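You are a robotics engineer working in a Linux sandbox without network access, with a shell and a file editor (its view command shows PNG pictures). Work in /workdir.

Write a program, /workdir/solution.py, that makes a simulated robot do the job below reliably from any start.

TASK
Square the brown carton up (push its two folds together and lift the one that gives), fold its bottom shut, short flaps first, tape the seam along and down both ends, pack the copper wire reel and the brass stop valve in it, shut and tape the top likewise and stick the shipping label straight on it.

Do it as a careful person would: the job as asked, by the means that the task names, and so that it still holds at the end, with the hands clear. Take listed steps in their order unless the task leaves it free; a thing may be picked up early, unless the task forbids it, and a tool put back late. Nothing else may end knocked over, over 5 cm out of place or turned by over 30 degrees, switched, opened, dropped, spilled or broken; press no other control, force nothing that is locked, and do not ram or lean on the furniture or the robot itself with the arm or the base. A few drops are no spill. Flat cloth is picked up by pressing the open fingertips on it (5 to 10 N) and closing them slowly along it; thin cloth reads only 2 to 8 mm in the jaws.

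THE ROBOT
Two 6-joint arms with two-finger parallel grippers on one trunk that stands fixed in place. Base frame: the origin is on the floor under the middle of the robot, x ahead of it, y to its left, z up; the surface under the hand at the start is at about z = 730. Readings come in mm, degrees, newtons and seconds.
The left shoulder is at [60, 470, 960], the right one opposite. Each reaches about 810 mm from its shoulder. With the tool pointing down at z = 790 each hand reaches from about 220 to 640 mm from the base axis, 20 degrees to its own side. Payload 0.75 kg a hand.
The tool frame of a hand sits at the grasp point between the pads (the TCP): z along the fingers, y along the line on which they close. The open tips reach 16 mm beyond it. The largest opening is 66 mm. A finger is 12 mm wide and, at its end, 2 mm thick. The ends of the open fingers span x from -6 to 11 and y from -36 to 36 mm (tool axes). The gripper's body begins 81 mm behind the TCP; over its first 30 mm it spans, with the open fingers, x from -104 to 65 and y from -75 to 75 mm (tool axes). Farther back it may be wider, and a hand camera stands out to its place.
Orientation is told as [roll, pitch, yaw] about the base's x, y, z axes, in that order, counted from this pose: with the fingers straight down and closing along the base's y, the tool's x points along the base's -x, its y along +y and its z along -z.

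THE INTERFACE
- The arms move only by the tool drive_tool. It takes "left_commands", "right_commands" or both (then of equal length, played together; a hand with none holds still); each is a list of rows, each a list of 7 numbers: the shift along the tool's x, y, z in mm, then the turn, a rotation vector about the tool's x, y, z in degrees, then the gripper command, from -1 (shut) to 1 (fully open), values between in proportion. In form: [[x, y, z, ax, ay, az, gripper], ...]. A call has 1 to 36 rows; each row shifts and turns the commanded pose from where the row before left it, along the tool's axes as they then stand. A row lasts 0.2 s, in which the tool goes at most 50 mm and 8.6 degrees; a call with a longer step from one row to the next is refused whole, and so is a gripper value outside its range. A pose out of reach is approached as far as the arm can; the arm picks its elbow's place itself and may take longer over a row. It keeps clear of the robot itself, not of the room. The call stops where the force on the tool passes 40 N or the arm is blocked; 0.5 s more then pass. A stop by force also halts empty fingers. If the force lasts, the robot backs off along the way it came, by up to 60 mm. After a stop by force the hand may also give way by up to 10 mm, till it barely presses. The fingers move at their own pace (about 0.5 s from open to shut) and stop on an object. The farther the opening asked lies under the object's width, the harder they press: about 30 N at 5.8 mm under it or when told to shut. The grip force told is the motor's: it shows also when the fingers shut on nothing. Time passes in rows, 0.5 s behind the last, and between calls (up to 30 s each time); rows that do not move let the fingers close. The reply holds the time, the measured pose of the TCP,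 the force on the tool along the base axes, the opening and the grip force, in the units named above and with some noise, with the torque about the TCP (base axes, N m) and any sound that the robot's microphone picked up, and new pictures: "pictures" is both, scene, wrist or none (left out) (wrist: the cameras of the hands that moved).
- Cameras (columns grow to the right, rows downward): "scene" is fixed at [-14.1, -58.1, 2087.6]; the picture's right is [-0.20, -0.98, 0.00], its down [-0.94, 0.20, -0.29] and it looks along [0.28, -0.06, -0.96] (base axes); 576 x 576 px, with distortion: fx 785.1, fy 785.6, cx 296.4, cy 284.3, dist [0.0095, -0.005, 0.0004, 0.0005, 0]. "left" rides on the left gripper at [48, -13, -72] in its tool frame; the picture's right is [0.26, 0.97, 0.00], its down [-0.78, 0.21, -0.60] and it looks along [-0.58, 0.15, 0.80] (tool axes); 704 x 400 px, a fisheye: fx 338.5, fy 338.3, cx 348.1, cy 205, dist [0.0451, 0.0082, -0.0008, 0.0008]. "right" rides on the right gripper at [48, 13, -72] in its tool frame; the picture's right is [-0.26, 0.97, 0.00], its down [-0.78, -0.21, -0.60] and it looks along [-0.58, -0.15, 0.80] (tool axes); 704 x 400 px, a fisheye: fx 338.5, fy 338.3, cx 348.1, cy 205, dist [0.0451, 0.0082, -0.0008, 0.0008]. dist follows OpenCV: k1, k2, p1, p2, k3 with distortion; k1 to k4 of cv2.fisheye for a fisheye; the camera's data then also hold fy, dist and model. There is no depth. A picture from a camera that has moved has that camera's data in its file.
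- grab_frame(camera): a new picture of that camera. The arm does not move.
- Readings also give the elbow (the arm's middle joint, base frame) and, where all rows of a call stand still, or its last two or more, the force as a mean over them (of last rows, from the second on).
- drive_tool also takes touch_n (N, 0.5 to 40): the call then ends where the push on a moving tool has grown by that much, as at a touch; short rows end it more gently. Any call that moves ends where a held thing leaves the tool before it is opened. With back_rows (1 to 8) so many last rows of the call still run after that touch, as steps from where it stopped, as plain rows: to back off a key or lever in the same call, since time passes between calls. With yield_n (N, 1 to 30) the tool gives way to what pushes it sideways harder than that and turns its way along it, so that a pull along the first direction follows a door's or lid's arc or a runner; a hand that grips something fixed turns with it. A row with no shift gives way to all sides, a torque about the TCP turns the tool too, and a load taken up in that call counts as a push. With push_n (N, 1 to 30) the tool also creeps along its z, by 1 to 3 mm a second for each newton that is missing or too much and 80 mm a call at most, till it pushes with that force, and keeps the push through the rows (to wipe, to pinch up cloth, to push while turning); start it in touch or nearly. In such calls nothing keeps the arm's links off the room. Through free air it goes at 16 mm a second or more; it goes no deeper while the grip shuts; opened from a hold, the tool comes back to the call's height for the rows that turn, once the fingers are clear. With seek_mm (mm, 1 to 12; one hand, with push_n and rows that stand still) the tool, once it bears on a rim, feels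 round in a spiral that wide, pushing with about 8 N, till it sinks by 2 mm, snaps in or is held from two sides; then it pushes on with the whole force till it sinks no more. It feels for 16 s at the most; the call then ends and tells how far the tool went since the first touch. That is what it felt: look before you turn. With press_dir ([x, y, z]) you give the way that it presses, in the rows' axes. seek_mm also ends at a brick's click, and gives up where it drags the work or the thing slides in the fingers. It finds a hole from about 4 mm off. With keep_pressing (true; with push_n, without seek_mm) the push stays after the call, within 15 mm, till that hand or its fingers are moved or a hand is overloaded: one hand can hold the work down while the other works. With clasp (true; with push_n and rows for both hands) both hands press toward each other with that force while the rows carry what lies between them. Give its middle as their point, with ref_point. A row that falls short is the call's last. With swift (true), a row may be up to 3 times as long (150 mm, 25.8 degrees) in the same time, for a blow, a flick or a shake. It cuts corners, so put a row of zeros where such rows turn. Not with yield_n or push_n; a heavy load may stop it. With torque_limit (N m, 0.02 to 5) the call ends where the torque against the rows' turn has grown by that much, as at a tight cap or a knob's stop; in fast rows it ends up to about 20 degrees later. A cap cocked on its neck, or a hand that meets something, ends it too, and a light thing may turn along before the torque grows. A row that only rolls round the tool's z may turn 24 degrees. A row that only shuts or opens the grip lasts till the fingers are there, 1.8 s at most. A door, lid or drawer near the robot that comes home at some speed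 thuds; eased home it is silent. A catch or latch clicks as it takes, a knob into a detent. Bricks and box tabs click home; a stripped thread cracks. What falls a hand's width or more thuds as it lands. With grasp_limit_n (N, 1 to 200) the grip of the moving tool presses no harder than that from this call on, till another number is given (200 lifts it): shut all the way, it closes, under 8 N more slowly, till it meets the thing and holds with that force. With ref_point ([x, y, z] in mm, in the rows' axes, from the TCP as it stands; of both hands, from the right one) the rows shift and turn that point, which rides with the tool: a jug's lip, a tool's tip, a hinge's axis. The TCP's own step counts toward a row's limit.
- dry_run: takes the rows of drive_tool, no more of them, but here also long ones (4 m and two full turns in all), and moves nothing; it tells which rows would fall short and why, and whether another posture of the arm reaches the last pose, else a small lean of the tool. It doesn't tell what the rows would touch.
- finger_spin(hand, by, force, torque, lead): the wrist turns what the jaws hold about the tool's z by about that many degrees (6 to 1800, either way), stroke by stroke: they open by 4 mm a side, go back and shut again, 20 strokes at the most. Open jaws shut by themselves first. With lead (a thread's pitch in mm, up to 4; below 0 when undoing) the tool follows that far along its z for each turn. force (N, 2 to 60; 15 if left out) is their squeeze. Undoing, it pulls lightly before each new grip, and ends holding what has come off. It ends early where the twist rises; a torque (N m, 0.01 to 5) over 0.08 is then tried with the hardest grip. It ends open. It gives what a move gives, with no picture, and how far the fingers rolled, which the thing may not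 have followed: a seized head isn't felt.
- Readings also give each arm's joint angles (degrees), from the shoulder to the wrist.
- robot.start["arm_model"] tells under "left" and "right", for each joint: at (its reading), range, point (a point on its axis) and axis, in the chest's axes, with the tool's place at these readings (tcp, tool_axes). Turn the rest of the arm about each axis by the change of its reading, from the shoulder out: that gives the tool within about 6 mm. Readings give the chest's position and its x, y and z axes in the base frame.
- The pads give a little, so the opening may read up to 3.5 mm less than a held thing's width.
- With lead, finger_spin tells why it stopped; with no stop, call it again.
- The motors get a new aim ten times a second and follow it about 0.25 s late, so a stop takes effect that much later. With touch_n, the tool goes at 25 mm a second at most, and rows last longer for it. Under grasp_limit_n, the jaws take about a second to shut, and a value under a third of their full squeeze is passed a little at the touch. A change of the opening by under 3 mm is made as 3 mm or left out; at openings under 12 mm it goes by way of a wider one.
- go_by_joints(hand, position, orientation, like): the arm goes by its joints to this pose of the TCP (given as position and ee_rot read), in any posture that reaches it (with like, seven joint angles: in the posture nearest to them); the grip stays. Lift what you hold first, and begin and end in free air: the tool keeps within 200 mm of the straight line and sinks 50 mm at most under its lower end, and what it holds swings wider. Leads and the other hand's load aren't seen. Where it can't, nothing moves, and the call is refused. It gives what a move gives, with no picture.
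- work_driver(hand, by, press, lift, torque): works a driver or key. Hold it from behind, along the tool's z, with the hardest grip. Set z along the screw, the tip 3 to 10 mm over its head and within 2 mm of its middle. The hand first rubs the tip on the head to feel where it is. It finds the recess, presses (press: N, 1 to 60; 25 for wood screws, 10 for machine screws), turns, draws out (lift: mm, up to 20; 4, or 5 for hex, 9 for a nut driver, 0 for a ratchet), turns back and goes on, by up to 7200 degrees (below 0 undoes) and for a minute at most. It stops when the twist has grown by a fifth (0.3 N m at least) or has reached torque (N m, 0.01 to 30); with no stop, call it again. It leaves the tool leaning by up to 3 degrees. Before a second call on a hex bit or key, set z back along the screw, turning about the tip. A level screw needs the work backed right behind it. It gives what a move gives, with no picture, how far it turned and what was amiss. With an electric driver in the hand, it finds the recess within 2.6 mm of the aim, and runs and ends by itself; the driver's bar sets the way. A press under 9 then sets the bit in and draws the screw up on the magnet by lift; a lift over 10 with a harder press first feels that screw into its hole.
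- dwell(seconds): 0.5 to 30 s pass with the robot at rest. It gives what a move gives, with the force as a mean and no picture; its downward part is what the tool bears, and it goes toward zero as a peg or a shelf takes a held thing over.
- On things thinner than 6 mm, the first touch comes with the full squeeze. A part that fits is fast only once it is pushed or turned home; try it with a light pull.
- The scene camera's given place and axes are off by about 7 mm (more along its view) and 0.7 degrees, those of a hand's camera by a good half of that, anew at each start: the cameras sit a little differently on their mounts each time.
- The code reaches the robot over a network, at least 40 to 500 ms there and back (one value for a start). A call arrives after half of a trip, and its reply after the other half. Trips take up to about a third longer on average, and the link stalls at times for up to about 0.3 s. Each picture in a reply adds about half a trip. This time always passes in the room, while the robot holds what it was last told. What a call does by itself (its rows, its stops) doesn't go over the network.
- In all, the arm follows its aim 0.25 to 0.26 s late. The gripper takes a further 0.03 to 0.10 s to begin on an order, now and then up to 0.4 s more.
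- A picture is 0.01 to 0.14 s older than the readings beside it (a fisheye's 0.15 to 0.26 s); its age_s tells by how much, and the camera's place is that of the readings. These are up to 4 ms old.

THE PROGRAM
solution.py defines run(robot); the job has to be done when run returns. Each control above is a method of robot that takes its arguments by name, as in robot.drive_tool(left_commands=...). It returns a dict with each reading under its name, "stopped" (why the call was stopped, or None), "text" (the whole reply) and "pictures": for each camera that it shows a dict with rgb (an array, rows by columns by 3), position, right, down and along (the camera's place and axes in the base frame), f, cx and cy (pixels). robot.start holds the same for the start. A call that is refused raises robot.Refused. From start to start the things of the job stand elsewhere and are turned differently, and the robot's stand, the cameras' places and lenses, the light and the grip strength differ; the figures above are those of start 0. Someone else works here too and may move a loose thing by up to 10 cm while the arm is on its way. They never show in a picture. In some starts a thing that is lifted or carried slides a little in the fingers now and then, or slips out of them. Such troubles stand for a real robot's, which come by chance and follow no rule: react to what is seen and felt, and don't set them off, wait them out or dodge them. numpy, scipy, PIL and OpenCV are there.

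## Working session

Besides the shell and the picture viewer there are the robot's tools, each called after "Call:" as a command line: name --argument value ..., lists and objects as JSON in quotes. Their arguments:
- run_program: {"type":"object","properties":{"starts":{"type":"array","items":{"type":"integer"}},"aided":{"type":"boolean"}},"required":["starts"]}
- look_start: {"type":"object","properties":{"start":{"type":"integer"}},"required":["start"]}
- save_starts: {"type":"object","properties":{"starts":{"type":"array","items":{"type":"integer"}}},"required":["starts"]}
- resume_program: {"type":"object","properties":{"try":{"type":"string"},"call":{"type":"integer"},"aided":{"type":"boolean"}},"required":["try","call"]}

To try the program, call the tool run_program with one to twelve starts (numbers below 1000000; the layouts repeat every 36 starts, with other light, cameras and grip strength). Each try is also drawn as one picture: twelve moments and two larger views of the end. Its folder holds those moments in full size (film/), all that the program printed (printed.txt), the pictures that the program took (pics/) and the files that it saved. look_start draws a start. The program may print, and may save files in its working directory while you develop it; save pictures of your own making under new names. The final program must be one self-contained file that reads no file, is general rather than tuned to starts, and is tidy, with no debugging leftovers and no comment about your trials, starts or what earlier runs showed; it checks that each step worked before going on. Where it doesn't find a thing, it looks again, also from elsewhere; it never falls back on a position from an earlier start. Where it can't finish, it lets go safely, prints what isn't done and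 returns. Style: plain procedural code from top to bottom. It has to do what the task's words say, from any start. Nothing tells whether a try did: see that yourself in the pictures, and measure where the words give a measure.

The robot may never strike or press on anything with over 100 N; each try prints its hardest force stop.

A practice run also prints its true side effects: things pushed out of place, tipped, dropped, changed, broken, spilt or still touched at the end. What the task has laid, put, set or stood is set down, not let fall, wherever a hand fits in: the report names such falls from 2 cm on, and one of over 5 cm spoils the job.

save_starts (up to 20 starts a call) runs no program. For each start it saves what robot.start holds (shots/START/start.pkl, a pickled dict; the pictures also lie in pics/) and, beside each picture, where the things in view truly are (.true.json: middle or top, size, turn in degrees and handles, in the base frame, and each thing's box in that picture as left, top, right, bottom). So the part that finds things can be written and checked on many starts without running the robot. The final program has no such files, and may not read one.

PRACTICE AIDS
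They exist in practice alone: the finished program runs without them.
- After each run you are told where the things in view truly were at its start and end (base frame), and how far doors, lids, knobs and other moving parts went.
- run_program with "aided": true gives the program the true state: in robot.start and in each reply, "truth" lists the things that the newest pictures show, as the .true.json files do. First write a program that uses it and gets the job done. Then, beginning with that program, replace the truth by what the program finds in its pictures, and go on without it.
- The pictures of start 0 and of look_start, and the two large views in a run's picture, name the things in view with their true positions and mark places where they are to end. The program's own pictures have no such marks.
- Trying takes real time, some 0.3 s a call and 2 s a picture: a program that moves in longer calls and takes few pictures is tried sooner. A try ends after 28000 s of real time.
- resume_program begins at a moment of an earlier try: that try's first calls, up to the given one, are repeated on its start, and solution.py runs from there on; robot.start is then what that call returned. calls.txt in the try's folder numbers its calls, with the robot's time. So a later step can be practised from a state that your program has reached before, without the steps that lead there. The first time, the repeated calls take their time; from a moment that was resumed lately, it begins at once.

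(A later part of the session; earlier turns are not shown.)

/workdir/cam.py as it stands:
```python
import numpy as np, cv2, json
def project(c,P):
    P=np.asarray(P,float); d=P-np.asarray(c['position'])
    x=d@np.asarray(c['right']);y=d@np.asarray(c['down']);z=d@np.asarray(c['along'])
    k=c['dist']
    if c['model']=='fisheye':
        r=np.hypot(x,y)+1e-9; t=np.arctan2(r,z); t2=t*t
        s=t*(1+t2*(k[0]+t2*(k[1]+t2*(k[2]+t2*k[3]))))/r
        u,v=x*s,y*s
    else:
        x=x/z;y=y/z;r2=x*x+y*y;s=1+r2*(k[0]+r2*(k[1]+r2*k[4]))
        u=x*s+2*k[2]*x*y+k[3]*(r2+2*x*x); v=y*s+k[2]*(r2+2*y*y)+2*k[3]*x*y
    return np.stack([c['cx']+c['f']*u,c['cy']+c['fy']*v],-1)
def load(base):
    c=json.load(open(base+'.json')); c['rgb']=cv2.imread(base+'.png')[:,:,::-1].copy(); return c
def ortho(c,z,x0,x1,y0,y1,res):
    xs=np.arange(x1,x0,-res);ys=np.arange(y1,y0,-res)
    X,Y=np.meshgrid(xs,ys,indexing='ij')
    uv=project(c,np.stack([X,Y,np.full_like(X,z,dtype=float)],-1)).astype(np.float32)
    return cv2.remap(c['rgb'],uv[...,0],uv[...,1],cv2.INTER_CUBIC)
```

View /workdir/v/m.png

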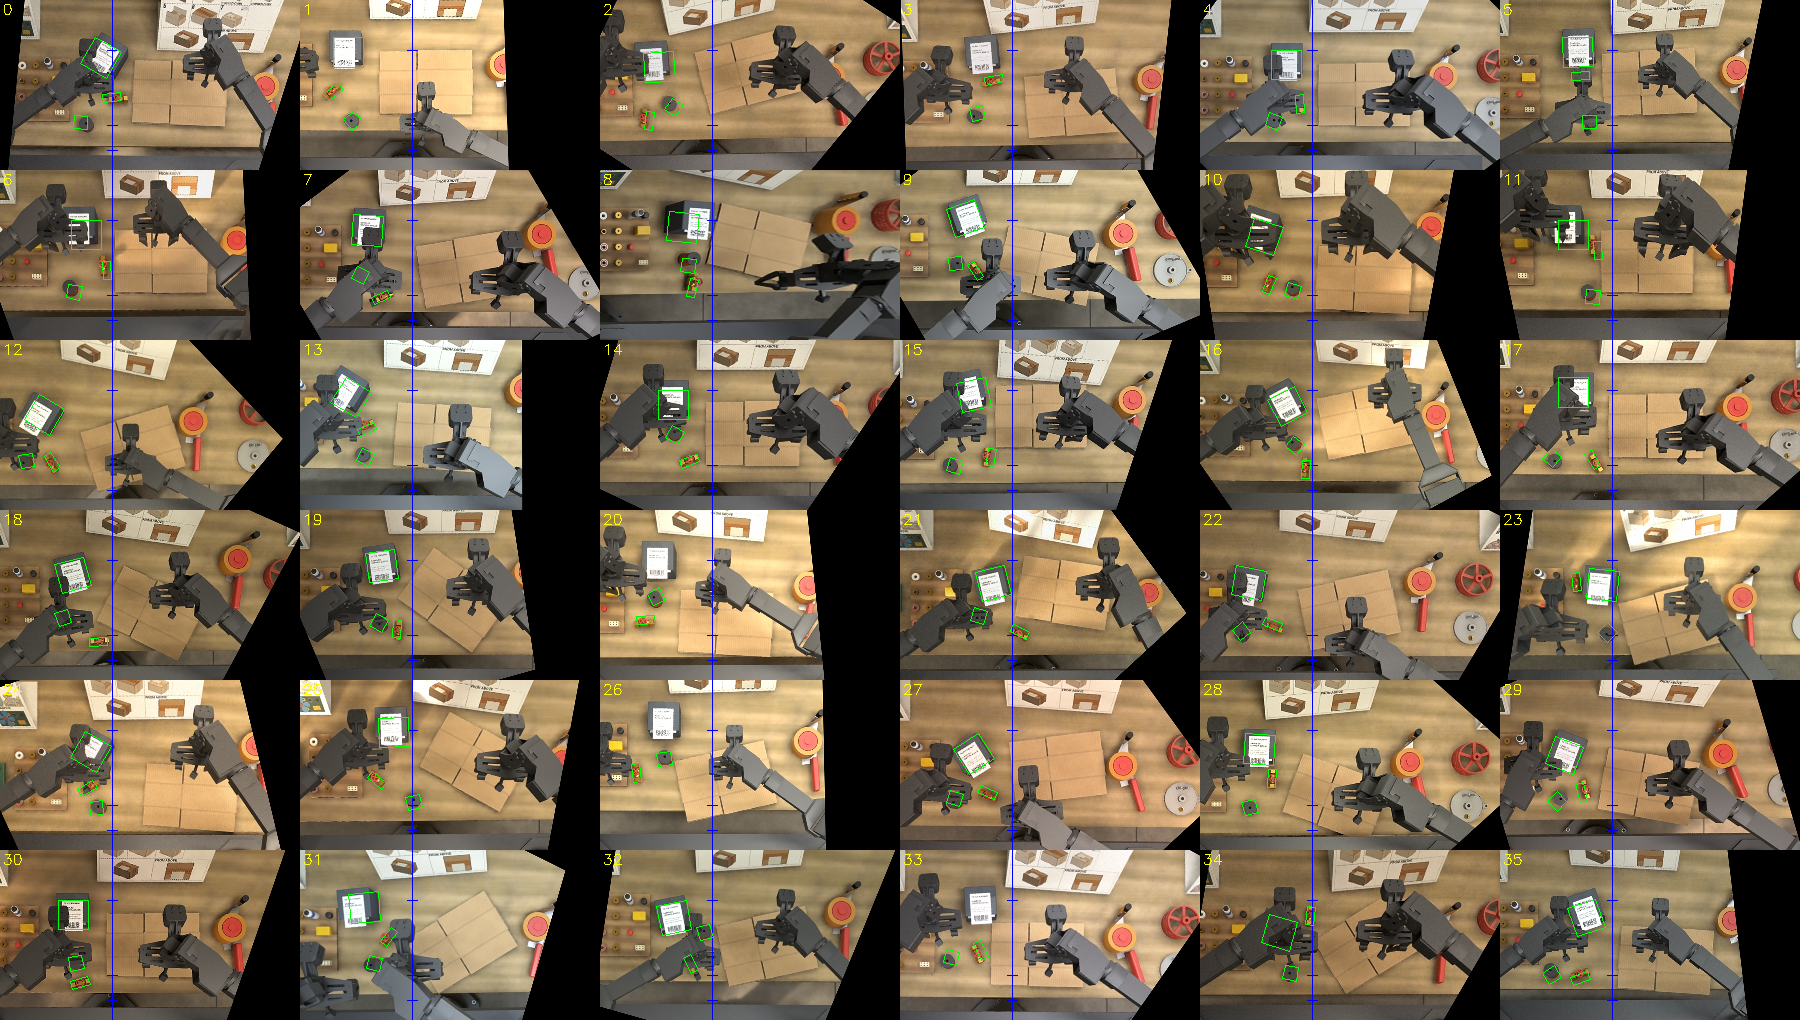

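```bash
cd /workdir; cat > t.py <<'E'
from cam import *
import json
from scipy.optimize import least_squares
from scipy.spatial.transform import Rotation as Rot
np.set_printoptions(precision=1,suppress=True,linewidth=150)
def corners(t):
    a=np.radians(t['yaw']);u=np.array([np.cos(a),np.sin(a),0]);v=np.array([-u[1],u[0],0]);s=np.array(t['size'])/2
    return np.array([np.array(t['centre'])+i*s[0]*u+j*s[1]*v+[0,0,k*s[2]] for i in(-1,1) for j in(-1,1) for k in (-1,1)])
for cam in ['left','scene']:
  for s in range(14):
    c=load(f'shots/{s}/pics/000_{cam}'); T=json.load(open(f'shots/{s}/pics/000_{cam}.true.json'))['things']
    H,W=c['rgb'].shape[:2]
    T=[t for t in T if 'box' in t and t['name'] in('terminal block','copper wire reel','shaft cap','thumb nut','speed knob','brass stop valve','terminal cover') and t['box'][0]>0 and t['box'][1]>0 and t['box'][2]<W-1 and t['box'][3]<H-1]
    out=[]
    for t in T:
        uv=project(c,corners(t)); b=np.array(t['box']); out.append((t['name'][-5:],((b[:2]+b[2:])/2-(uv.min(0)+uv.max(0))/2).round(), ((b[2:]-b[:2])-(uv.max(0)-uv.min(0))).round()))
    print(cam,s,' '.join(f'{n}{a}{b}' for n,a,b in out))
E
python3 t.py
```

```text
left 0 valve[ 3. -8.][ 1. -0.] block[ 11. -13.][4. 2.] cover[ 12. -11.][-1. -0.] t cap[ 11. -12.][-5. -3.]
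left 1 valve[4. 6.][-6. -9.] block[ 0. 12.][-0.  2.] cover[-2.  8.][-2. -1.] t cap[-2. 11.][-6. -5.]
left 2 cover[11. -3.][ 1. -1.] t cap[11. -4.][-4. -4.]
left 3 valve[19. 23.][-20.  -4.] block[2. 9.][ 3. -2.] cover[10.  7.][ -1. -11.] t cap[7. 7.][-6. -4.]
left 4  reel[ 3. -0.][-24. -23.] valve[ -1. -11.][ 2. -4.] block[-3.  7.][-1.  0.] cover[-10.   3.][-3. -1.] t cap[-6.  1.][-13. -14.] b nut[-6. 12.][-8. -6.]  knob[-11.   0.][-6. -4.]
left 5  reel[  1. -29.][-9. -9.] valve[  4. -30.][-2. -9.] block[  3. -31.][1. 0.]
left 6 valve[10.  0.][-5. -8.] block[2. 3.][-0. -1.]
left 7  reel[-14. -12.][-16. -18.] block[-11. -22.][ 1. -3.] cover[-10. -18.][-16.  -6.]
left 8  reel[ 0. 18.][-11. -13.] valve[ 5. 15.][-6. -4.] block[ 2. 22.][-0. -2.] cover[ 0. 22.][-0. -0.] b nut[ 2. 23.][-8. -6.]
left 9  reel[ -9. -10.][-9. -6.] valve[ -9. -14.][-2. -9.] block[ -7. -12.][-1. -1.] cover[-16. -11.][-17.  -1.]
left 10  reel[20. 13.][-18. -18.] valve[19.  8.][-3. -7.] block[19.  9.][-1. -1.]
left 11 valve[-3.  4.][ -3. -11.] block[-7.  4.][ 2. -0.] cover[-1.  3.][-5. -3.] t cap[-5.  3.][-6. -5.]  knob[-10.   4.][-23. -10.]
left 12  reel[ 5. 18.][-7. -5.] block[ 3. 18.][-1. -2.]
left 13 valve[ -8. -16.][-3. -7.] block[ -8. -16.][ 0. -1.] t cap[-10. -19.][ -6. -11.] cover[ -9. -16.][-2. -1.] b nut[ -7. -15.][-6. -5.]
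scene 0  reel[15.  4.][-3. -3.] valve[16.  5.][-2. -7.] block[14.  4.][-0. -0.] cover[ 2. -1.][-27. -17.]
scene 1  reel[-2.  0.][-11. -13.] valve[-1.  1.][-5. -5.] block[-2.  0.][ 0. -1.] cover[-4. -5.][ -9. -10.]
scene 2  reel[-14.   0.][-2. -2.] valve[-12.   1.][-4. -0.] cover[-12.   6.][-10. -10.] block[-15.   3.][-0. -1.] t cap[-16.   3.][-6. -5.]
scene 3  reel[-4.  7.][-7. -9.] valve[-3.  9.][-3. -4.] block[-4.  9.][-0.  0.]
scene 4  reel[ 0. -1.][-10. -10.] valve[0. 4.][ -3. -11.] cover[ 1. -1.][-2. -1.] t cap[ 2. -1.][-6. -6.] b nut[ 1. -2.][-6. -6.]  knob[ 2. -1.][-6. -4.]
scene 5  reel[8. 8.][-12. -22.] valve[-16.   1.][-42. -11.] block[ 3. -1.][-1. -0.]
scene 6  reel[-5. -7.][-11.  -9.] valve[-5. -6.][-2. -5.] block[-5. -7.][-1. -1.] cover[-4. -1.][-11. -12.]
scene 7 valve[ 2. -6.][-1. -3.] block[ 2. -7.][-1. -1.] cover[ 3. -7.][-2. -1.]
scene 8  reel[-14.   6.][-6. -5.] valve[-15.   7.][-1. -7.] block[-14.   7.][1. 0.] t cap[-14.   7.][-3. -1.] cover[-14.   7.][-1. -1.] b nut[-14.   6.][-1. -3.] b nut[-14.   6.][-1. -3.]
scene 9  reel[ 3. -3.][-11. -11.] valve[ 3. -3.][-1. -2.] block[ 4. -3.][-1. -0.] cover[ 4. -3.][-3. -1.] t cap[ 5. -4.][-6. -6.]
scene 10  reel[ 2. -4.][-9. -7.] valve[ 2. -2.][-6. -7.] block[-1. -3.][ 0. -1.] cover[-2. -4.][-0. -0.]
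scene 11  reel[-11.  -8.][-5. -4.] valve[-10.  -6.][-1. -5.] block[-9. -8.][-1. -0.] cover[-9. -8.][-1. -1.] t cap[-9. -8.][-3. -1.]
scene 12  reel[-3.  2.][-11. -10.] valve[-3.  3.][-2. -4.]
scene 13  reel[-4. -5.][-11. -11.] valve[ 5. -6.][-14.  -9.] cover[-4. -9.][ 1. -5.]
```

```bash
cd /workdir; cat > lib0.py <<'E'
import numpy as np, pickle
from scipy.spatial.transform import Rotation as Rot
np.set_printoptions(precision=1,suppress=True,linewidth=160)
R0=np.diag([-1.,1,-1]); HANDS=('left','right'); Z=np.array([0,0,1.]); TABLE=730.
def rpy(r,p,y): return Rot.from_euler('xyz',[r,p,y],degrees=True).as_matrix()@R0
def eul(R): return Rot.from_matrix(R@R0).as_euler('xyz',degrees=True)
def rot(axis,deg): return Rot.from_rotvec(np.asarray(axis,float)/np.linalg.norm(axis)*deg,degrees=True).as_matrix()
def unit(v): v=np.asarray(v,float); return v/np.linalg.norm(v)
def frame(z,x=None,y=None):
    z=unit(z)
    if x is not None: y=unit(np.cross(z,x)); x=np.cross(y,z)
    else: x=unit(np.cross(y,z)); y=np.cross(z,x)
    return np.column_stack([x,y,z])
S={'log':[],'truth':{}}; CMD={}; GRIP={}
def take(r,what=None):
    if 'left_position' in r: S['r']=r
    for t in r.get('truth') or []: S['truth'][t['name'].replace('brown carton ','')]=dict(t,t=r.get('time_s'))
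    S['log'].append(dict({k:v for k,v in r.items() if k not in('pictures','arm_model')},cmd=dict(CMD),what=what,pics={k:{a:b for a,b in v.items() if a!='rgb'} for k,v in (r.get('pictures') or {}).items()}))
    return r
def save(): pickle.dump(S['log'],open('log.pkl','wb'))
def pose(h): return np.array(S['r'][h+'_position']), rpy(*S['r'][h+'_ee_rot'])
def force(h): return np.array(S['r'][h+'_force'])
def begin(robot):
    S['robot']=robot; take(robot.start)
    for h in HANDS: CMD[h]=pose(h); GRIP[h]=float(np.clip(robot.start[h+'_gripper_width']/33-1,-1,1)) if robot.start[h+'_gripper_force']<3 else -1.
def line(a,b,n):
    rv=Rot.from_matrix(a[1].T@b[1]).as_rotvec()
    return [(a[0]+(b[0]-a[0])*k/n, a[1]@Rot.from_rotvec(rv*k/n).as_matrix()) for k in range(1,n+1)]
def nrows(a,b,step,turn):
    return int(max(1,np.ceil(np.linalg.norm(b[0]-a[0])/step),np.ceil(np.degrees(Rot.from_matrix(a[1].T@b[1]).magnitude())/turn)))
def go(left=None,right=None,step=35,turn=8,grip=None,still=0,tag='',**kw):
    """left/right: a pose (p,R) or a list of them (equal length)"""
    ways={h:([w] if isinstance(w,tuple) else w) for h,w in(('left',left),('right',right)) if w is not None}
    for h,g in (grip or {}).items():
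        GRIP[h]=g
    m=max([len(w) for w in ways.values()] or [1])
    for h in (grip or {}): ways.setdefault(h,[CMD[h]]*m)
    P={h:[CMD[h]] for h in ways}
    for i in range(m):
        n=max(nrows(P[h][-1],(np.array(ways[h][i][0],float),ways[h][i][1]),step,turn) for h in ways)
        for h in ways: P[h]+=line(P[h][-1],(np.array(ways[h][i][0],float),ways[h][i][1]),n)
    for h in ways: P[h]+=[P[h][-1]]*still
    N=len(P[h])-1; pics=kw.pop('pictures',None)
    for k in range(0,N,36):
        args=dict(kw)
        for h in ways:
            q=P[h][k:k+37]
            args[h+'_commands']=[[*map(float,a[1].T@(b[0]-a[0])),*map(float,Rot.from_matrix(a[1].T@b[1]).as_rotvec(degrees=True)),float(GRIP[h])] for a,b in zip(q,q[1:])]
            CMD[h]=q[-1]
        if pics and k+36>=N: args['pictures']=pics
        r=take(S['robot'].drive_tool(**args),(tag,kw))
        if r['stopped']:
            for h in ways: CMD[h]=pose(h)
            break
    print(f"#{len(S['log'])-1} t={r['time_s']} {tag}",*[f"| {h[0]} aim{P[h][-1][0]} err{pose(h)[0]-P[h][-1][0]} F{force(h)} w{r[h+'_gripper_width']}" for h in ways],r['stopped'] or '')
    return r
def snap(*cams):
    for c in cams or ('scene',): r=take(S['robot'].grab_frame(camera=c))
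    return r
def T(n): return S['truth'][n]
def show(*names):
    now=S['log'][-1]; out=[]
    for t in now.get('truth') or []:
        n=t['name'].replace('brown carton ','')
        if 'now' in t: out.append(f"{''.join(w[0] for w in n.split())}={t['now']:.0f}")
        elif n=='brown carton' or n in names: out.append(f"{n}:{t.get('centre',t.get('top'))} y{t['yaw']} t{t.get('tilt')}")
    print('     ',' '.join(sorted(out)))
E
cat > e2.py <<'E'
def run(robot):
    begin(robot)
    try: main(robot)
    finally: save()
def main(robot):
    t=T('brown carton'); a=np.radians(t['yaw']); u=np.array([np.cos(a),np.sin(a),0]); v=np.cross(Z,u)
    c=np.array([*t['centre'][:2],TABLE]); A=c-110*u; B=c+110*u; C=c+260*u
    tl=np.radians(30)
    RL=frame(u*np.sin(tl)-Z*np.cos(tl),x=-u); RR=frame(-u*np.sin(tl)-Z*np.cos(tl),x=u)
    tip=lambda p,R:(p-16*R[:,2],R)
    go(tip(A-30*u+100*Z,RL),tip(C+30*u+100*Z,RR),grip={'left':0.,'right':0.},pictures='both')
    go(tip(A-30*u+30*Z,RL),tip(C+30*u+30*Z,RR),step=20)
    r=go(left=tip(A-30*u-15*Z,RL),step=4,touch_n=4); print(r['text'])
    r=go(left=CMD['left']); print(r['text'])
    r=go(right=tip(C+30*u-15*Z,RR),step=4,touch_n=4,pictures='both'); print(r['text'])
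    go(left=(CMD['left'][0]+30*u,RL),step=5);show()
    for i in range(8):
        go(right=(CMD['right'][0]-7*u,RR),step=4,pictures='wrist' if i%4==3 else None);show()
    for i in range(6):
        go(right=(CMD['right'][0]-2*u+7*Z,RR),step=4);show()
    snap('scene','left','right')
E
cat lib0.py e2.py > solution.py
```

```text
(no output)
```

Call:
run_program --starts '[1]' --aided true

```text
start 1: the program ran to its end; ended at 26 s after 23 calls; force stops 0; side effects: none; picture: runs/004_start1/film.png
truly, at the start (base frame, mm): brown carton middle [470.0, 20.0, 732.0], turned -90.0 degrees; copper wire reel middle [317.0, 237.0, 749.0], turned 128.0 degrees; brown carton inside top [425.0, 20.0, 808.0], turned -90.0 degrees; brass stop valve middle [433.0, 316.0, 750.0], turned -51.0 degrees; shipping label middle [565.0, 255.0, 805.0], turned -90.0 degrees; brown carton front bottom flap middle [381.0, 20.0, 732.0], turned to 0.0 degrees (shut 90.0, open 0.0); brown carton left bottom flap middle [385.0, 55.0, 738.0], turned to 0.0 degrees (shut 90.0, open 0.0); brown carton back bottom flap middle [381.0, -130.0, 741.0], turned to 0.0 degrees (shut 90.0, open 0.0); brown carton left wall middle [470.0, 55.0, 738.0], turned to 2.0 degrees (shut 90.0, open 0.0); brown carton back wall middle [470.0, -130.0, 741.0], turned to 178.0 degrees (shut 90.0, open 0.0); terminal block middle [407.0, 433.0, 748.0], turned -90.0 degrees; terminal cover middle [531.0, 436.0, 751.0], turned -90.0 degrees; brown carton left top flap middle [555.0, 55.0, 738.0], turned to 0.0 degrees (shut 90.0, open 0.0); brown carton front top flap middle [559.0, 20.0, 732.0], turned to 0.0 degrees (shut 90.0, open 0.0); shaft cap middle [469.0, 475.0, 746.0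], turned -90.0 degrees; label feeder middle [591.0, 255.0, 767.0], turned -90.0 degrees
truly, at the end (base frame, mm): brown carton middle [470.0, 20.0, 732.0], turned -90.0 degrees; copper wire reel middle [317.0, 237.0, 749.0], turned 128.0 degrees; brown carton inside top [425.0, 20.0, 808.0], turned -90.0 degrees; brass stop valve middle [433.0, 316.0, 750.0], turned -51.0 degrees; shipping label middle [565.0, 255.0, 805.0], turned -90.0 degrees; brown carton right wall middle [470.0, -165.0, 734.0], turned to 2.0 degrees (shut 90.0, open 0.0); brown carton left wall middle [470.0, 55.0, 738.0], turned to 2.0 degrees (shut 90.0, open 0.0); brown carton back wall middle [470.0, -130.0, 741.0], turned to 178.0 degrees (shut 90.0, open 0.0); brown carton right bottom flap middle [385.0, -165.0, 734.0], turned to -0.0 degrees (shut 90.0, open 0.0); brown carton right top flap middle [555.0, -165.0, 734.0], turned to -0.0 degrees (shut 90.0, open 0.0); brown carton left top flap middle [555.0, 55.0, 738.0], turned to 0.0 degrees (shut 90.0, open 0.0); brown carton left bottom flap middle [385.0, 55.0, 738.0], turned to 0.0 degrees (shut 90.0, open 0.0); brown carton back bottom flap middle [381.0, -130.0, 741.0], turned to 0.0 degrees (shut 90.0, open 0.0); brown carton back top flap middle [559.0, -130.0, 741.0], turned to 0.0 degrees (shut 90.0, open 0.0); brown carton front top flap middle [559.0, 20.0, 732.0], turned to 0.0 degrees (shut 90.0, open 0.0); brown carton front bottom flap middle [381.0, 20.0, 732.0], turned to 0.0 degrees (shut 90.0, open 0.0)
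truly, parts that move: brown carton front bottom flap turns from 90 (shut) to 0 (open) degrees: 0 at the start, 0 to 0 on the way, 0 at the end; brown carton left bottom flap turns from 90 (shut) to 0 (open) degrees: 0 at the start, 0 to 0 on the way, 0 at the end; brown carton back bottom flap turns from 90 (shut) to 0 (open) degrees: 0 at the start, 0 to 0 on the way, 0 at the end; brown carton left wall turns from 90 (shut) to 0 (open) degrees: 2 at the start, 2 to 2 on the way, 2 at the end; brown carton back wall turns from 90 (shut) to 0 (open) degrees: 178 at the start, 178 to 178 on the way, 178 at the end; brown carton left top flap turns from 90 (shut) to 0 (open) degrees: 0 at the start, 0 to 0 on the way, 0 at the end; brown carton front top flap turns from 90 (shut) to 0 (open) degrees: 0 at the start, 0 to 0 on the way, 0 at the end; brown carton right wall turns from 90 (shut) to 0 (open) degrees: 2 at the start, 2 to 2 on the way, 2 at the end
     bbf=0 brown carton:[470.0, 20.0, 732.0] y-90.0 t0 bw=178 fbf=0 ftf=0 lbf=0 ltf=0 lw=2 rbf=-0 rtf=-0 rw=2
#9 t=13.6  | r aim[ 468.5 -252.1  771.2] err[-2.3 -3.8  0.9] F[-3.5 -0.6  0.8] w33.0 
      bbf=0 brown carton:[470.0, 20.0, 732.0] y-90.0 t0 bw=178 fbf=0 ftf=0 lbf=0 ltf=0 lw=2 rbf=-0 rtf=-0 rw=2
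#10 t=14.7  | r aim[ 468.5 -245.1  771.2] err[-0.5 -3.   3.6] F[-4.9 -2.6  2. ] w33.0 
      bbf=0 brown carton:[470.0, 20.0, 732.0] y-90.0 t0 btf=0 bw=178 ftf=0 lbf=0 ltf=0 lw=2 rbf=-0 rtf=-0 rw=2
#11 t=15.8  | r aim[ 468.5 -238.1  771.2] err[ 0.3 -3.4  4.2] F[-6.  -1.7  2.3] w33.0 
      bbf=0 brown carton:[470.0, 20.0, 732.0] y-90.0 t0 btf=0 bw=178 ftf=0 lbf=0 ltf=0 lw=2 rbf=-0 rtf=-0 rw=2
#12 t=16.9  | r aim[ 468.5 -231.1  771.2] err[-0.5 -3.1  4. ] F[-4.9 -1.7  2.6] w33.0 
      bbf=0 brown carton:[470.0, 20.0, 732.0] y-90.0 t0 btf=0 bw=178 ftf=0 lbf=0 ltf=0 lw=2 rbf=-0 rtf=-0 rw=2
#13 t=17.9  | r aim[ 468.5 -224.1  771.2] err[-0.4 -2.9  4.1] F[-4.9 -1.9  2.6] w33.0 
      bbf=0 brown carton:[470.0, 20.0, 732.0] y-90.0 t0 btf=0 bw=178 ftf=0 lbf=0 ltf=0 lw=2 rbf=-0 rtf=-0 rw=2
#14 t=19.0  | r aim[ 468.5 -217.1  771.2] err[ 0.6 -3.   3.9] F[-5.  -1.7  2.7] w33.0 
      bbf=0 brown carton:[470.0, 20.0, 732.0] y-90.0 t0 btf=0 bw=178 ftf=0 lbf=0 ltf=0 lw=2 rbf=-0 rtf=-0 rw=2
#15 t=20.1  | r aim[ 468.5 -215.1  778.2] err[-0.4 -4.6 -3.6] F[-1.4 -0.4 -1.7] w33.0 
      bbf=0 brown carton:[470.0, 20.0, 732.0] y-90.0 t0 btf=0 bw=178 ftf=0 lbf=0 ltf=0 lw=2 rbf=-0 rtf=-0 rw=2
#16 t=21.2  | r aim[ 468.5 -213.1  785.2] err[-3.2 -5.3 -8.9] F[ 0.8  0.1 -4.2] w33.0 
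      bbf=0 brown carton:[470.0, 20.0, 732.0] y-90.0 t0 btf=0 bw=178 ftf=0 lbf=0 ltf=0 lw=2 rbf=-0 rtf=-0 rw=2
#17 t=22.2  | r aim[ 468.5 -211.1  792.2] err[-2.7 -5.9 -9.8] F[ 0.   0.3 -3.9] w33.0 
      bbf=0 brown carton:[470.0, 20.0, 732.0] y-90.0 t0 btf=0 bw=178 ftf=0 lbf=0 ltf=0 lw=2 rbf=-0 rtf=-0 rw=2
#18 t=23.3  | r aim[ 468.5 -209.1  799.2] err[ -2.5  -5.6 -10.7] F[ 0.4 -0.5 -4.7] w33.0 
      bbf=0 brown carton:[470.0, 20.0, 732.0] y-90.0 t0 btf=0 bw=178 ftf=0 lbf=0 ltf=0 lw=2 rbf=-0 rtf=-0 rw=2
#19 t=24.4  | r aim[ 468.5 -207.1  806.2] err[ -2.7  -5.3 -10.5] F[-0.2 -0.4 -5.1] w33.0 
      bbf=0 brown carton:[470.0, 20.0, 732.0] y-90.0 t0 btf=0 bw=178 ftf=0 lbf=0 ltf=0 lw=2 rbf=-0 rtf=-0 rw=2
#20 t=25.4  | r aim[ 468.5 -205.1  813.2] err[ -2.   -5.1 -10.6] F[ 1.6 -0.3 -3.6] w33.0 
      bbf=0 brown carton:[470.0, 20.0, 732.0] y-90.0 t0 btf=0 bw=178 fbf=0 ftf=0 lbf=0 ltf=0 lw=2 rbf=-0 rtf=-0 rw=2
```

```bash
cd /workdir; R=$(ls -d runs/* | tail -1); echo $R; ls $R; grep -v "^left_\|^right_\|^chest" $R/printed.txt | head -30
```

```text
runs/004_start1
calls.txt
film
film.png
log.pkl
pics
printed.txt
solution.py
#1 t=3.0  | l aim[470.  168.  843.9] err[-1.2  2.  -0.7] F[-5.3  3.6  2.4] w33.0 | r aim[ 470.  -278.   843.9] err[-4.8 -0.2  2.3] F[-5.3 -1.3  0.1] w33.0 
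#2 t=4.8  | l aim[470.  168.  773.9] err[ 2.2 -0.7  5.7] F[ 1.1 -0.5  2.8] w33.0 | r aim[ 470.  -278.   773.9] err[-0.6  3.1  4.6] F[ 0.1 -0.9  1.8] w33.0 
#3 t=6.0  | l aim[470.  168.  728.9] err[-0.8 -1.8 43.9] F[ 1.5 -2.3 -1.8] w33.2 stopped in row 3 (left hand): the force on the tool changed by as much as was asked; the commanded pose now lies on the row's line, as far along as the tool got
time_s: 6.0
left joints allow a turn about the tool's z of: [80.0, -270.0]
stopped in row 3 (left hand): the force on the tool changed by as much as was asked; the commanded pose now lies on the row's line, as far along as the tool got
#4 t=6.9  | l aim[469.2 166.2 772.8] err[-0.1  0.   0.1] F[ 3.4 -2.5 -3.4] w33.1 
time_s: 6.9
left joints allow a turn about the tool's z of: [80.0, -270.0]
#5 t=8.5  | r aim[ 470.  -278.   728.9] err[-1.5  4.9 42.3] F[ 1.   2.  -0.7] w33.1 stopped in row 5 (right hand): the force on the tool changed by as much as was asked; the commanded pose now lies on the row's line, as far along as the tool got
time_s: 8.5
right joints allow a turn about the tool's z of: [280.0, -60.0]
stopped in row 5 (right hand): the force on the tool changed by as much as was asked; the commanded pose now lies on the row's line, as far along as the tool got
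#6 t=10.5  | l aim[469.2 136.2 772.8] err[-0.1  1.6  3.6] F[-6.2  3.1  3.2] w33.0 
      brown carton:[470.0, 20.0, 732.0] y-90.0 t0 bw=178 fbf=0 ftf=0 lbf=0 ltf=0 lw=2 rbf=-0 rtf=-0 rw=2
#7 t=11.5  | r aim[ 468.5 -266.1  771.2] err[-2.3 -2.2 -1.3] F[ 0.8  0.  -1.6] w33.0 
      bbf=0 brown carton:[470.0, 20.0, 732.0] y-90.0 t0 bw=178 fbf=0 ftf=0 lbf=0 ltf=0 lw=2 rbf=-0 rtf=-0 rw=2
#8 t=12.6  | r aim[ 468.5 -259.1  771.2] err[-2.  -3.3 -0.1] F[-3.2 -1.8  0.5] w33.0 
      bbf=0 brown carton:[470.0, 20.0, 732.0] y-90.0 t0 bw=178 fbf=0 ftf=0 lbf=0 ltf=0 lw=2 rbf=-0 rtf=-0 rw=2
#9 t=13.6  | r aim[ 468.5 -252.1  771.2] err[-2.3 -3.8  0.9] F[-3.5 -0.6  0.8] w33.0 
      bbf=0 brown carton:[470.0, 20.0, 732.0] y-90.0 t0 bw=178 fbf=0 ftf=0 lbf=0 ltf=0 lw=2 rbf=-0 rtf=-0 rw=2
#10 t=14.7  | r aim[ 468.5 -245.1  771.2] err[-0.5 -3.   3.6] F[-4.9 -2.6  2. ] w33.0 
      bbf=0 brown carton:[470.0, 20.0, 732.0] y-90.0 t0 btf=0 bw=178 ftf=0 lbf=0 ltf=0 lw=2 rbf=-0 rtf=-0 rw=2
#11 t=15.8  | r aim[ 468.5 -238.1  771.2] err[ 0.3 -3.4  4.2] F[-6.  -1.7  2.3] w33.0 
      bbf=0 brown carton:[470.0, 20.0, 732.0] y-90.0 t0 btf=0 bw=178 ftf=0 lbf=0 ltf=0 lw=2 rbf=-0 rtf=-0 rw=2
#12 t=16.9  | r aim[ 468.5 -231.1  771.2] err[-0.5 -3.1  4. ] F[-4.9 -1.7  2.6] w33.0 
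      bbf=0 brown carton:[470.0, 20.0, 732.0] y-90.0 t0 btf=0 bw=178 ftf=0 lbf=0 ltf=0 lw=2 rbf=-0 rtf=-0 rw=2
#13 t=17.9  | r aim[ 468.5 -224.1  771.2] err[-0.4 -2.9  4.1] F[-4.9 -1.9  2.6] w33.0 
      bbf=0 brown carton:[470.0, 20.0, 732.0] y-90.0 t0 btf=0 bw=178 ftf=0 lbf=0 ltf=0 lw=2 rbf=-0 rtf=-0 rw=2
#14 t=19.0  | r aim[ 468.5 -217.1  771.2] err[ 0.6 -3.   3.9] F[-5.  -1.7  2.7] w33.0 
```

```bash
cd /workdir; cat > kin.py <<'E'
SIDE={'left':1,'right':-1}
def shoulder(h): return np.array([60.,470.*SIDE[h],960.])
LO=np.array([-175,-104,2,-175,-105,-175.]);HI=np.array([175,70,178,175,126,175.])
def chain(h,q,ext=None):
    """joint points, axes, tcp, R for six joint angles (deg)"""
    s=-SIDE[h]; p=shoulder(h); R=np.eye(3); pts=[];axs=[]
    for k,(off,ax) in enumerate([((0,0,0),(0,0,s)),((0,0,0),(0,1,0)),((60,0,300),(0,1,0)),((0,0,200),(0,0,s)),((0,0,100),(0,1,0)),((0,0,0),(0,0,s))]):
        p=p+R@np.array(off,float); a=np.array(ax,float); pts.append(p); axs.append(R@a); R=R@rot(a,q[k])
    return np.array(pts),np.array(axs),p+R@np.array([0,0,200.]),R
def fk(h,q):
    _,_,p,R=chain(h,q); return p,R
def jac(h,q):
    pts,axs,p,R=chain(h,q); return np.vstack([np.cross(axs,p-pts).T/1000,axs.T])
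def ik(h,p,R,near=None,flip=None):
    s=-SIDE[h]; w=p-200*R[:,2]-shoulder(h); az=np.arctan2(w[1],w[0]); r=np.hypot(w[0],w[1]); d=np.linalg.norm(w); L1=np.hypot(60,300); L2=300
    if d>L1+L2-0.5 or d<60: return None
    a=np.arccos((L1*L1+d*d-L2*L2)/(2*L1*d)); b=np.arccos((L1*L1+L2*L2-d*d)/(2*L1*L2)); off=np.arctan2(60,300)
    q2=np.arctan2(r,w[2])-a-off; q3=np.pi-b+off
    M=(rot((0,0,1),np.degrees(az))@rot((0,1,0),np.degrees(q2+q3))).T@R
    q5=np.arccos(np.clip(M[2,2],-1,1)); q4=np.arctan2(M[1,2],M[0,2]); q6=np.arctan2(M[2,1],-M[2,0])
    A=np.degrees([s*az,q2,q3,s*q4,q5,s*q6]); B=A.copy(); B[3]=(A[3]+360)%360-180; B[4]=-A[4]; B[5]=(A[5]+360)%360-180
    if flip is not None: return B if flip else A
    if near is None: return A
    return min((A,B),key=lambda q:np.abs(q-near).sum())
def joints(r,h): return np.array(r[h+'_joint angles'])[[0,1,3,4,5,6]]
E
cat > t.py <<'E'
exec(open('lib0.py').read()); exec(open('kin.py').read())
L=pickle.load(open('runs/004_start1/log.pkl','rb'))
np.set_printoptions(precision=2,suppress=True,linewidth=200)
for h in HANDS:
  for i,r in enumerate(L[:21]):
    if i==0 or (h=='left' and i>7): continue
    q=joints(r,h); p,R=fk(h,q); pm=np.array(r[h+'_position']);Rm=rpy(*r[h+'_ee_rot'])
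    qm=ik(h,pm,Rm,q); qc=ik(h,*r['cmd'][h],q)
    tau=jac(h,q).T@np.r_[r[h+'_force'],r[h+'_ft_torque']]
    print(h[0],i,(p-pm).round(1),np.abs(qm-q).max().round(2),'dq',qc-qm,'tau',tau)
E
python3 t.py
```

```text
l 1 [ 0.8  0.  -0.2] 0.17 dq [-0.02  0.25 -0.41  0.59  0.16 -0.08] tau [ 0.23 -0.31  1.61 -0.34  1.24 -0.04]
l 2 [ 0.1 -0.3 -0.6] 0.13 dq [-0.04  0.61  0.21  0.57 -0.14 -0.41] tau [-0.04 -1.52 -1.09  0.2  -0.07 -0.03]
l 3 [ 0.5 -0.1 -0.5] 0.14 dq [-0.29  5.92 -0.81  4.71 -3.53 -5.14] tau [ 0.56  0.43 -0.45  0.04 -0.31 -0.1 ]
l 4 [ 0.6 -0.1 -0.6] 0.13 dq [ 0.    0.    0.02  0.03 -0.07 -0.11] tau [ 0.05  0.92 -0.68  0.   -0.68 -0.07]
l 5 [ 0.4 -0.4 -0.6] 0.18 dq [-0.06  0.04 -0.04  0.3   0.   -0.2 ] tau [ 0.06  0.35  0.03  0.02 -0.08  0.02]
l 6 [ 0.1 -0.3 -0.9] 0.2 dq [ 0.06  0.73 -0.57  0.28  0.2  -0.49] tau [ 0.75 -0.43  1.63 -0.09  1.2   0.02]
l 7 [ 0.4 -0.3 -0.5] 0.17 dq [ 0.08  0.67 -0.43  0.33  0.08 -0.46] tau [ 0.6   0.93  2.27 -0.27  1.1   0.01]
r 1 [ 0.3  0.4 -0.6] 0.16 dq [ 0.13  0.88 -1.25 -0.91  0.05  0.77] tau [ 0.5   0.47  1.83 -0.44  0.86 -0.07]
r 2 [ 0.4 -0.3 -0.7] 0.11 dq [-0.06  0.46 -0.1  -0.93 -0.6   0.86] tau [-0.27 -0.71 -0.29 -0.05  0.11 -0.07]
r 3 [ 0.3  0.1 -0.4] 0.1 dq [-0.05  0.45 -0.11 -0.68 -0.52  0.53] tau [0.65 0.38 0.8  0.02 0.41 0.05]
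r 4 [ 0.3  0.1 -0.5] 0.11 dq [-0.05  0.46 -0.11 -0.67 -0.53  0.52] tau [ 0.29  0.58  0.93 -0.11  0.33  0.03]
r 5 [ 0.8 -0.3 -0.2] 0.14 dq [-0.28  6.01 -1.08  2.72 -3.75 -3.93] tau [ 0.59 -0.12 -0.57  0.21 -0.24 -0.06]
r 6 [ 0.5  0.4 -0.3] 0.13 dq [-0.04  0.03  0.01  0.15  0.03 -0.34] tau [ 0.33  0.89  0.4  -0.02 -0.11  0.02]
r 7 [ 0.6 -0.2 -0.6] 0.11 dq [ 0.26  0.01 -0.4  -0.07 -0.18 -0.49] tau [-0.14  0.66  0.14 -0.   -0.07  0.04]
r 8 [ 0.4  0.  -0.4] 0.08 dq [ 0.4   0.2  -0.47  0.03 -0.29 -0.41] tau [-0.07  0.58  1.43 -0.22  0.68  0.08]
r 9 [ 0.7  0.1 -0.5] 0.15 dq [ 0.43  0.47 -0.74 -0.04 -0.16 -0.25] tau [ 0.55  0.41  1.33 -0.13  0.8   0.03]
r 10 [ 0.8 -0.4 -0.6] 0.17 dq [ 0.39  0.72 -0.55  0.01 -0.19 -0.36] tau [ 0.03  0.18  1.77 -0.31  0.96  0.04]
r 11 [ 0.4  0.3 -0.4] 0.11 dq [ 0.45  0.77 -0.48  0.07 -0.2  -0.41] tau [ 0.7   0.19  2.01 -0.17  1.29  0.05]
r 12 [ 0.5  0.6 -0.7] 0.21 dq [ 0.37  0.83 -0.67 -0.05 -0.07 -0.32] tau [ 0.53 -0.18  1.48 -0.17  1.07 -0.02]
r 13 [-0.2  0.4 -1. ] 0.19 dq [ 0.31  0.84 -0.62  0.14 -0.06 -0.55] tau [ 0.52 -0.11  1.56 -0.19  1.13 -0.01]
r 14 [ 0.5  0.3 -0.6] 0.12 dq [ 0.37  0.68 -0.34  0.26 -0.22 -0.55] tau [ 0.57 -0.18  1.51 -0.1   1.11  0.05]
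r 15 [ 0.2  0.3 -0.4] 0.09 dq [ 0.41 -0.21 -0.36  0.22  0.24 -0.5 ] tau [ 0.08  0.95  0.86 -0.11  0.09  0.04]
r 16 [ 0.6 -0.  -0.6] 0.19 dq [ 0.39 -0.78 -0.54  0.1   0.23 -0.43] tau [-0.28  1.69  0.58 -0.17 -0.41  0.04]
r 17 [ 0.8  0.2 -0.4] 0.13 dq [ 0.47 -0.94 -0.39  0.27  0.12 -0.48] tau [-0.02  1.69  0.79 -0.13 -0.23  0.06]
r 18 [-0.1  0.1 -0.8] 0.11 dq [ 0.42 -1.03 -0.44  0.14  0.33 -0.37] tau [-0.38  2.04  0.96 -0.34 -0.33 -0.01]
r 19 [ 0.2  0.5 -0.6] 0.15 dq [ 0.38 -0.96 -0.51  0.14  0.35 -0.4 ] tau [-0.22  2.34  1.29 -0.35 -0.22  0.03]
r 20 [ 0.8  0.2 -0.2] 0.18 dq [ 0.38 -1.05 -0.36  0.18  0.29 -0.46] tau [-0.63  1.42  0.35 -0.19 -0.47  0.05]
```

```bash
cd /workdir; cat > e3.py <<'E'
def run(robot):
    begin(robot)
    try: main(robot)
    finally: save()
def goj(h,q,**kw):
    q0=ik(h,*CMD[h],joints(S['r'],h)); n=int(np.abs(q-q0).max()/4)+1
    return go(**{h:[fk(h,q0+(q-q0)*k/n) for k in range(1,n+1)]},step=45,still=2,**kw)
def main(robot):
    rng=np.random.default_rng(1)
    park={h:ik(h,np.array([250,SIDE[h]*600.,1050]),rpy(0,0,0)) for h in HANDS}
    goj('left',park['left']);goj('right',park['right'],pictures='both')
    for h in HANDS:
        k=0
        while k<20:
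            p=np.array([rng.uniform(280,480),SIDE[h]*rng.uniform(-100,350),rng.uniform(870,1050)])
            R=rpy(rng.uniform(-50,50),rng.uniform(-45,45),rng.uniform(-90,90))
            look=R@np.array([-.58,.15*SIDE[h],.8]); 
            to=unit(np.array([560,0,770])-(p-72*R[:,2]))
            q=ik(h,p,R)
            if q is None or look@to<0.9 or (q<LO+15).any() or (q>HI-15).any() or q[4]<20 or abs(q[3])>100: continue
            goj(h,q,pictures='wrist'); k+=1
        goj(h,park[h])
E
cat lib0.py kin.py e3.py > solution.py
```

```text
(no output)
```

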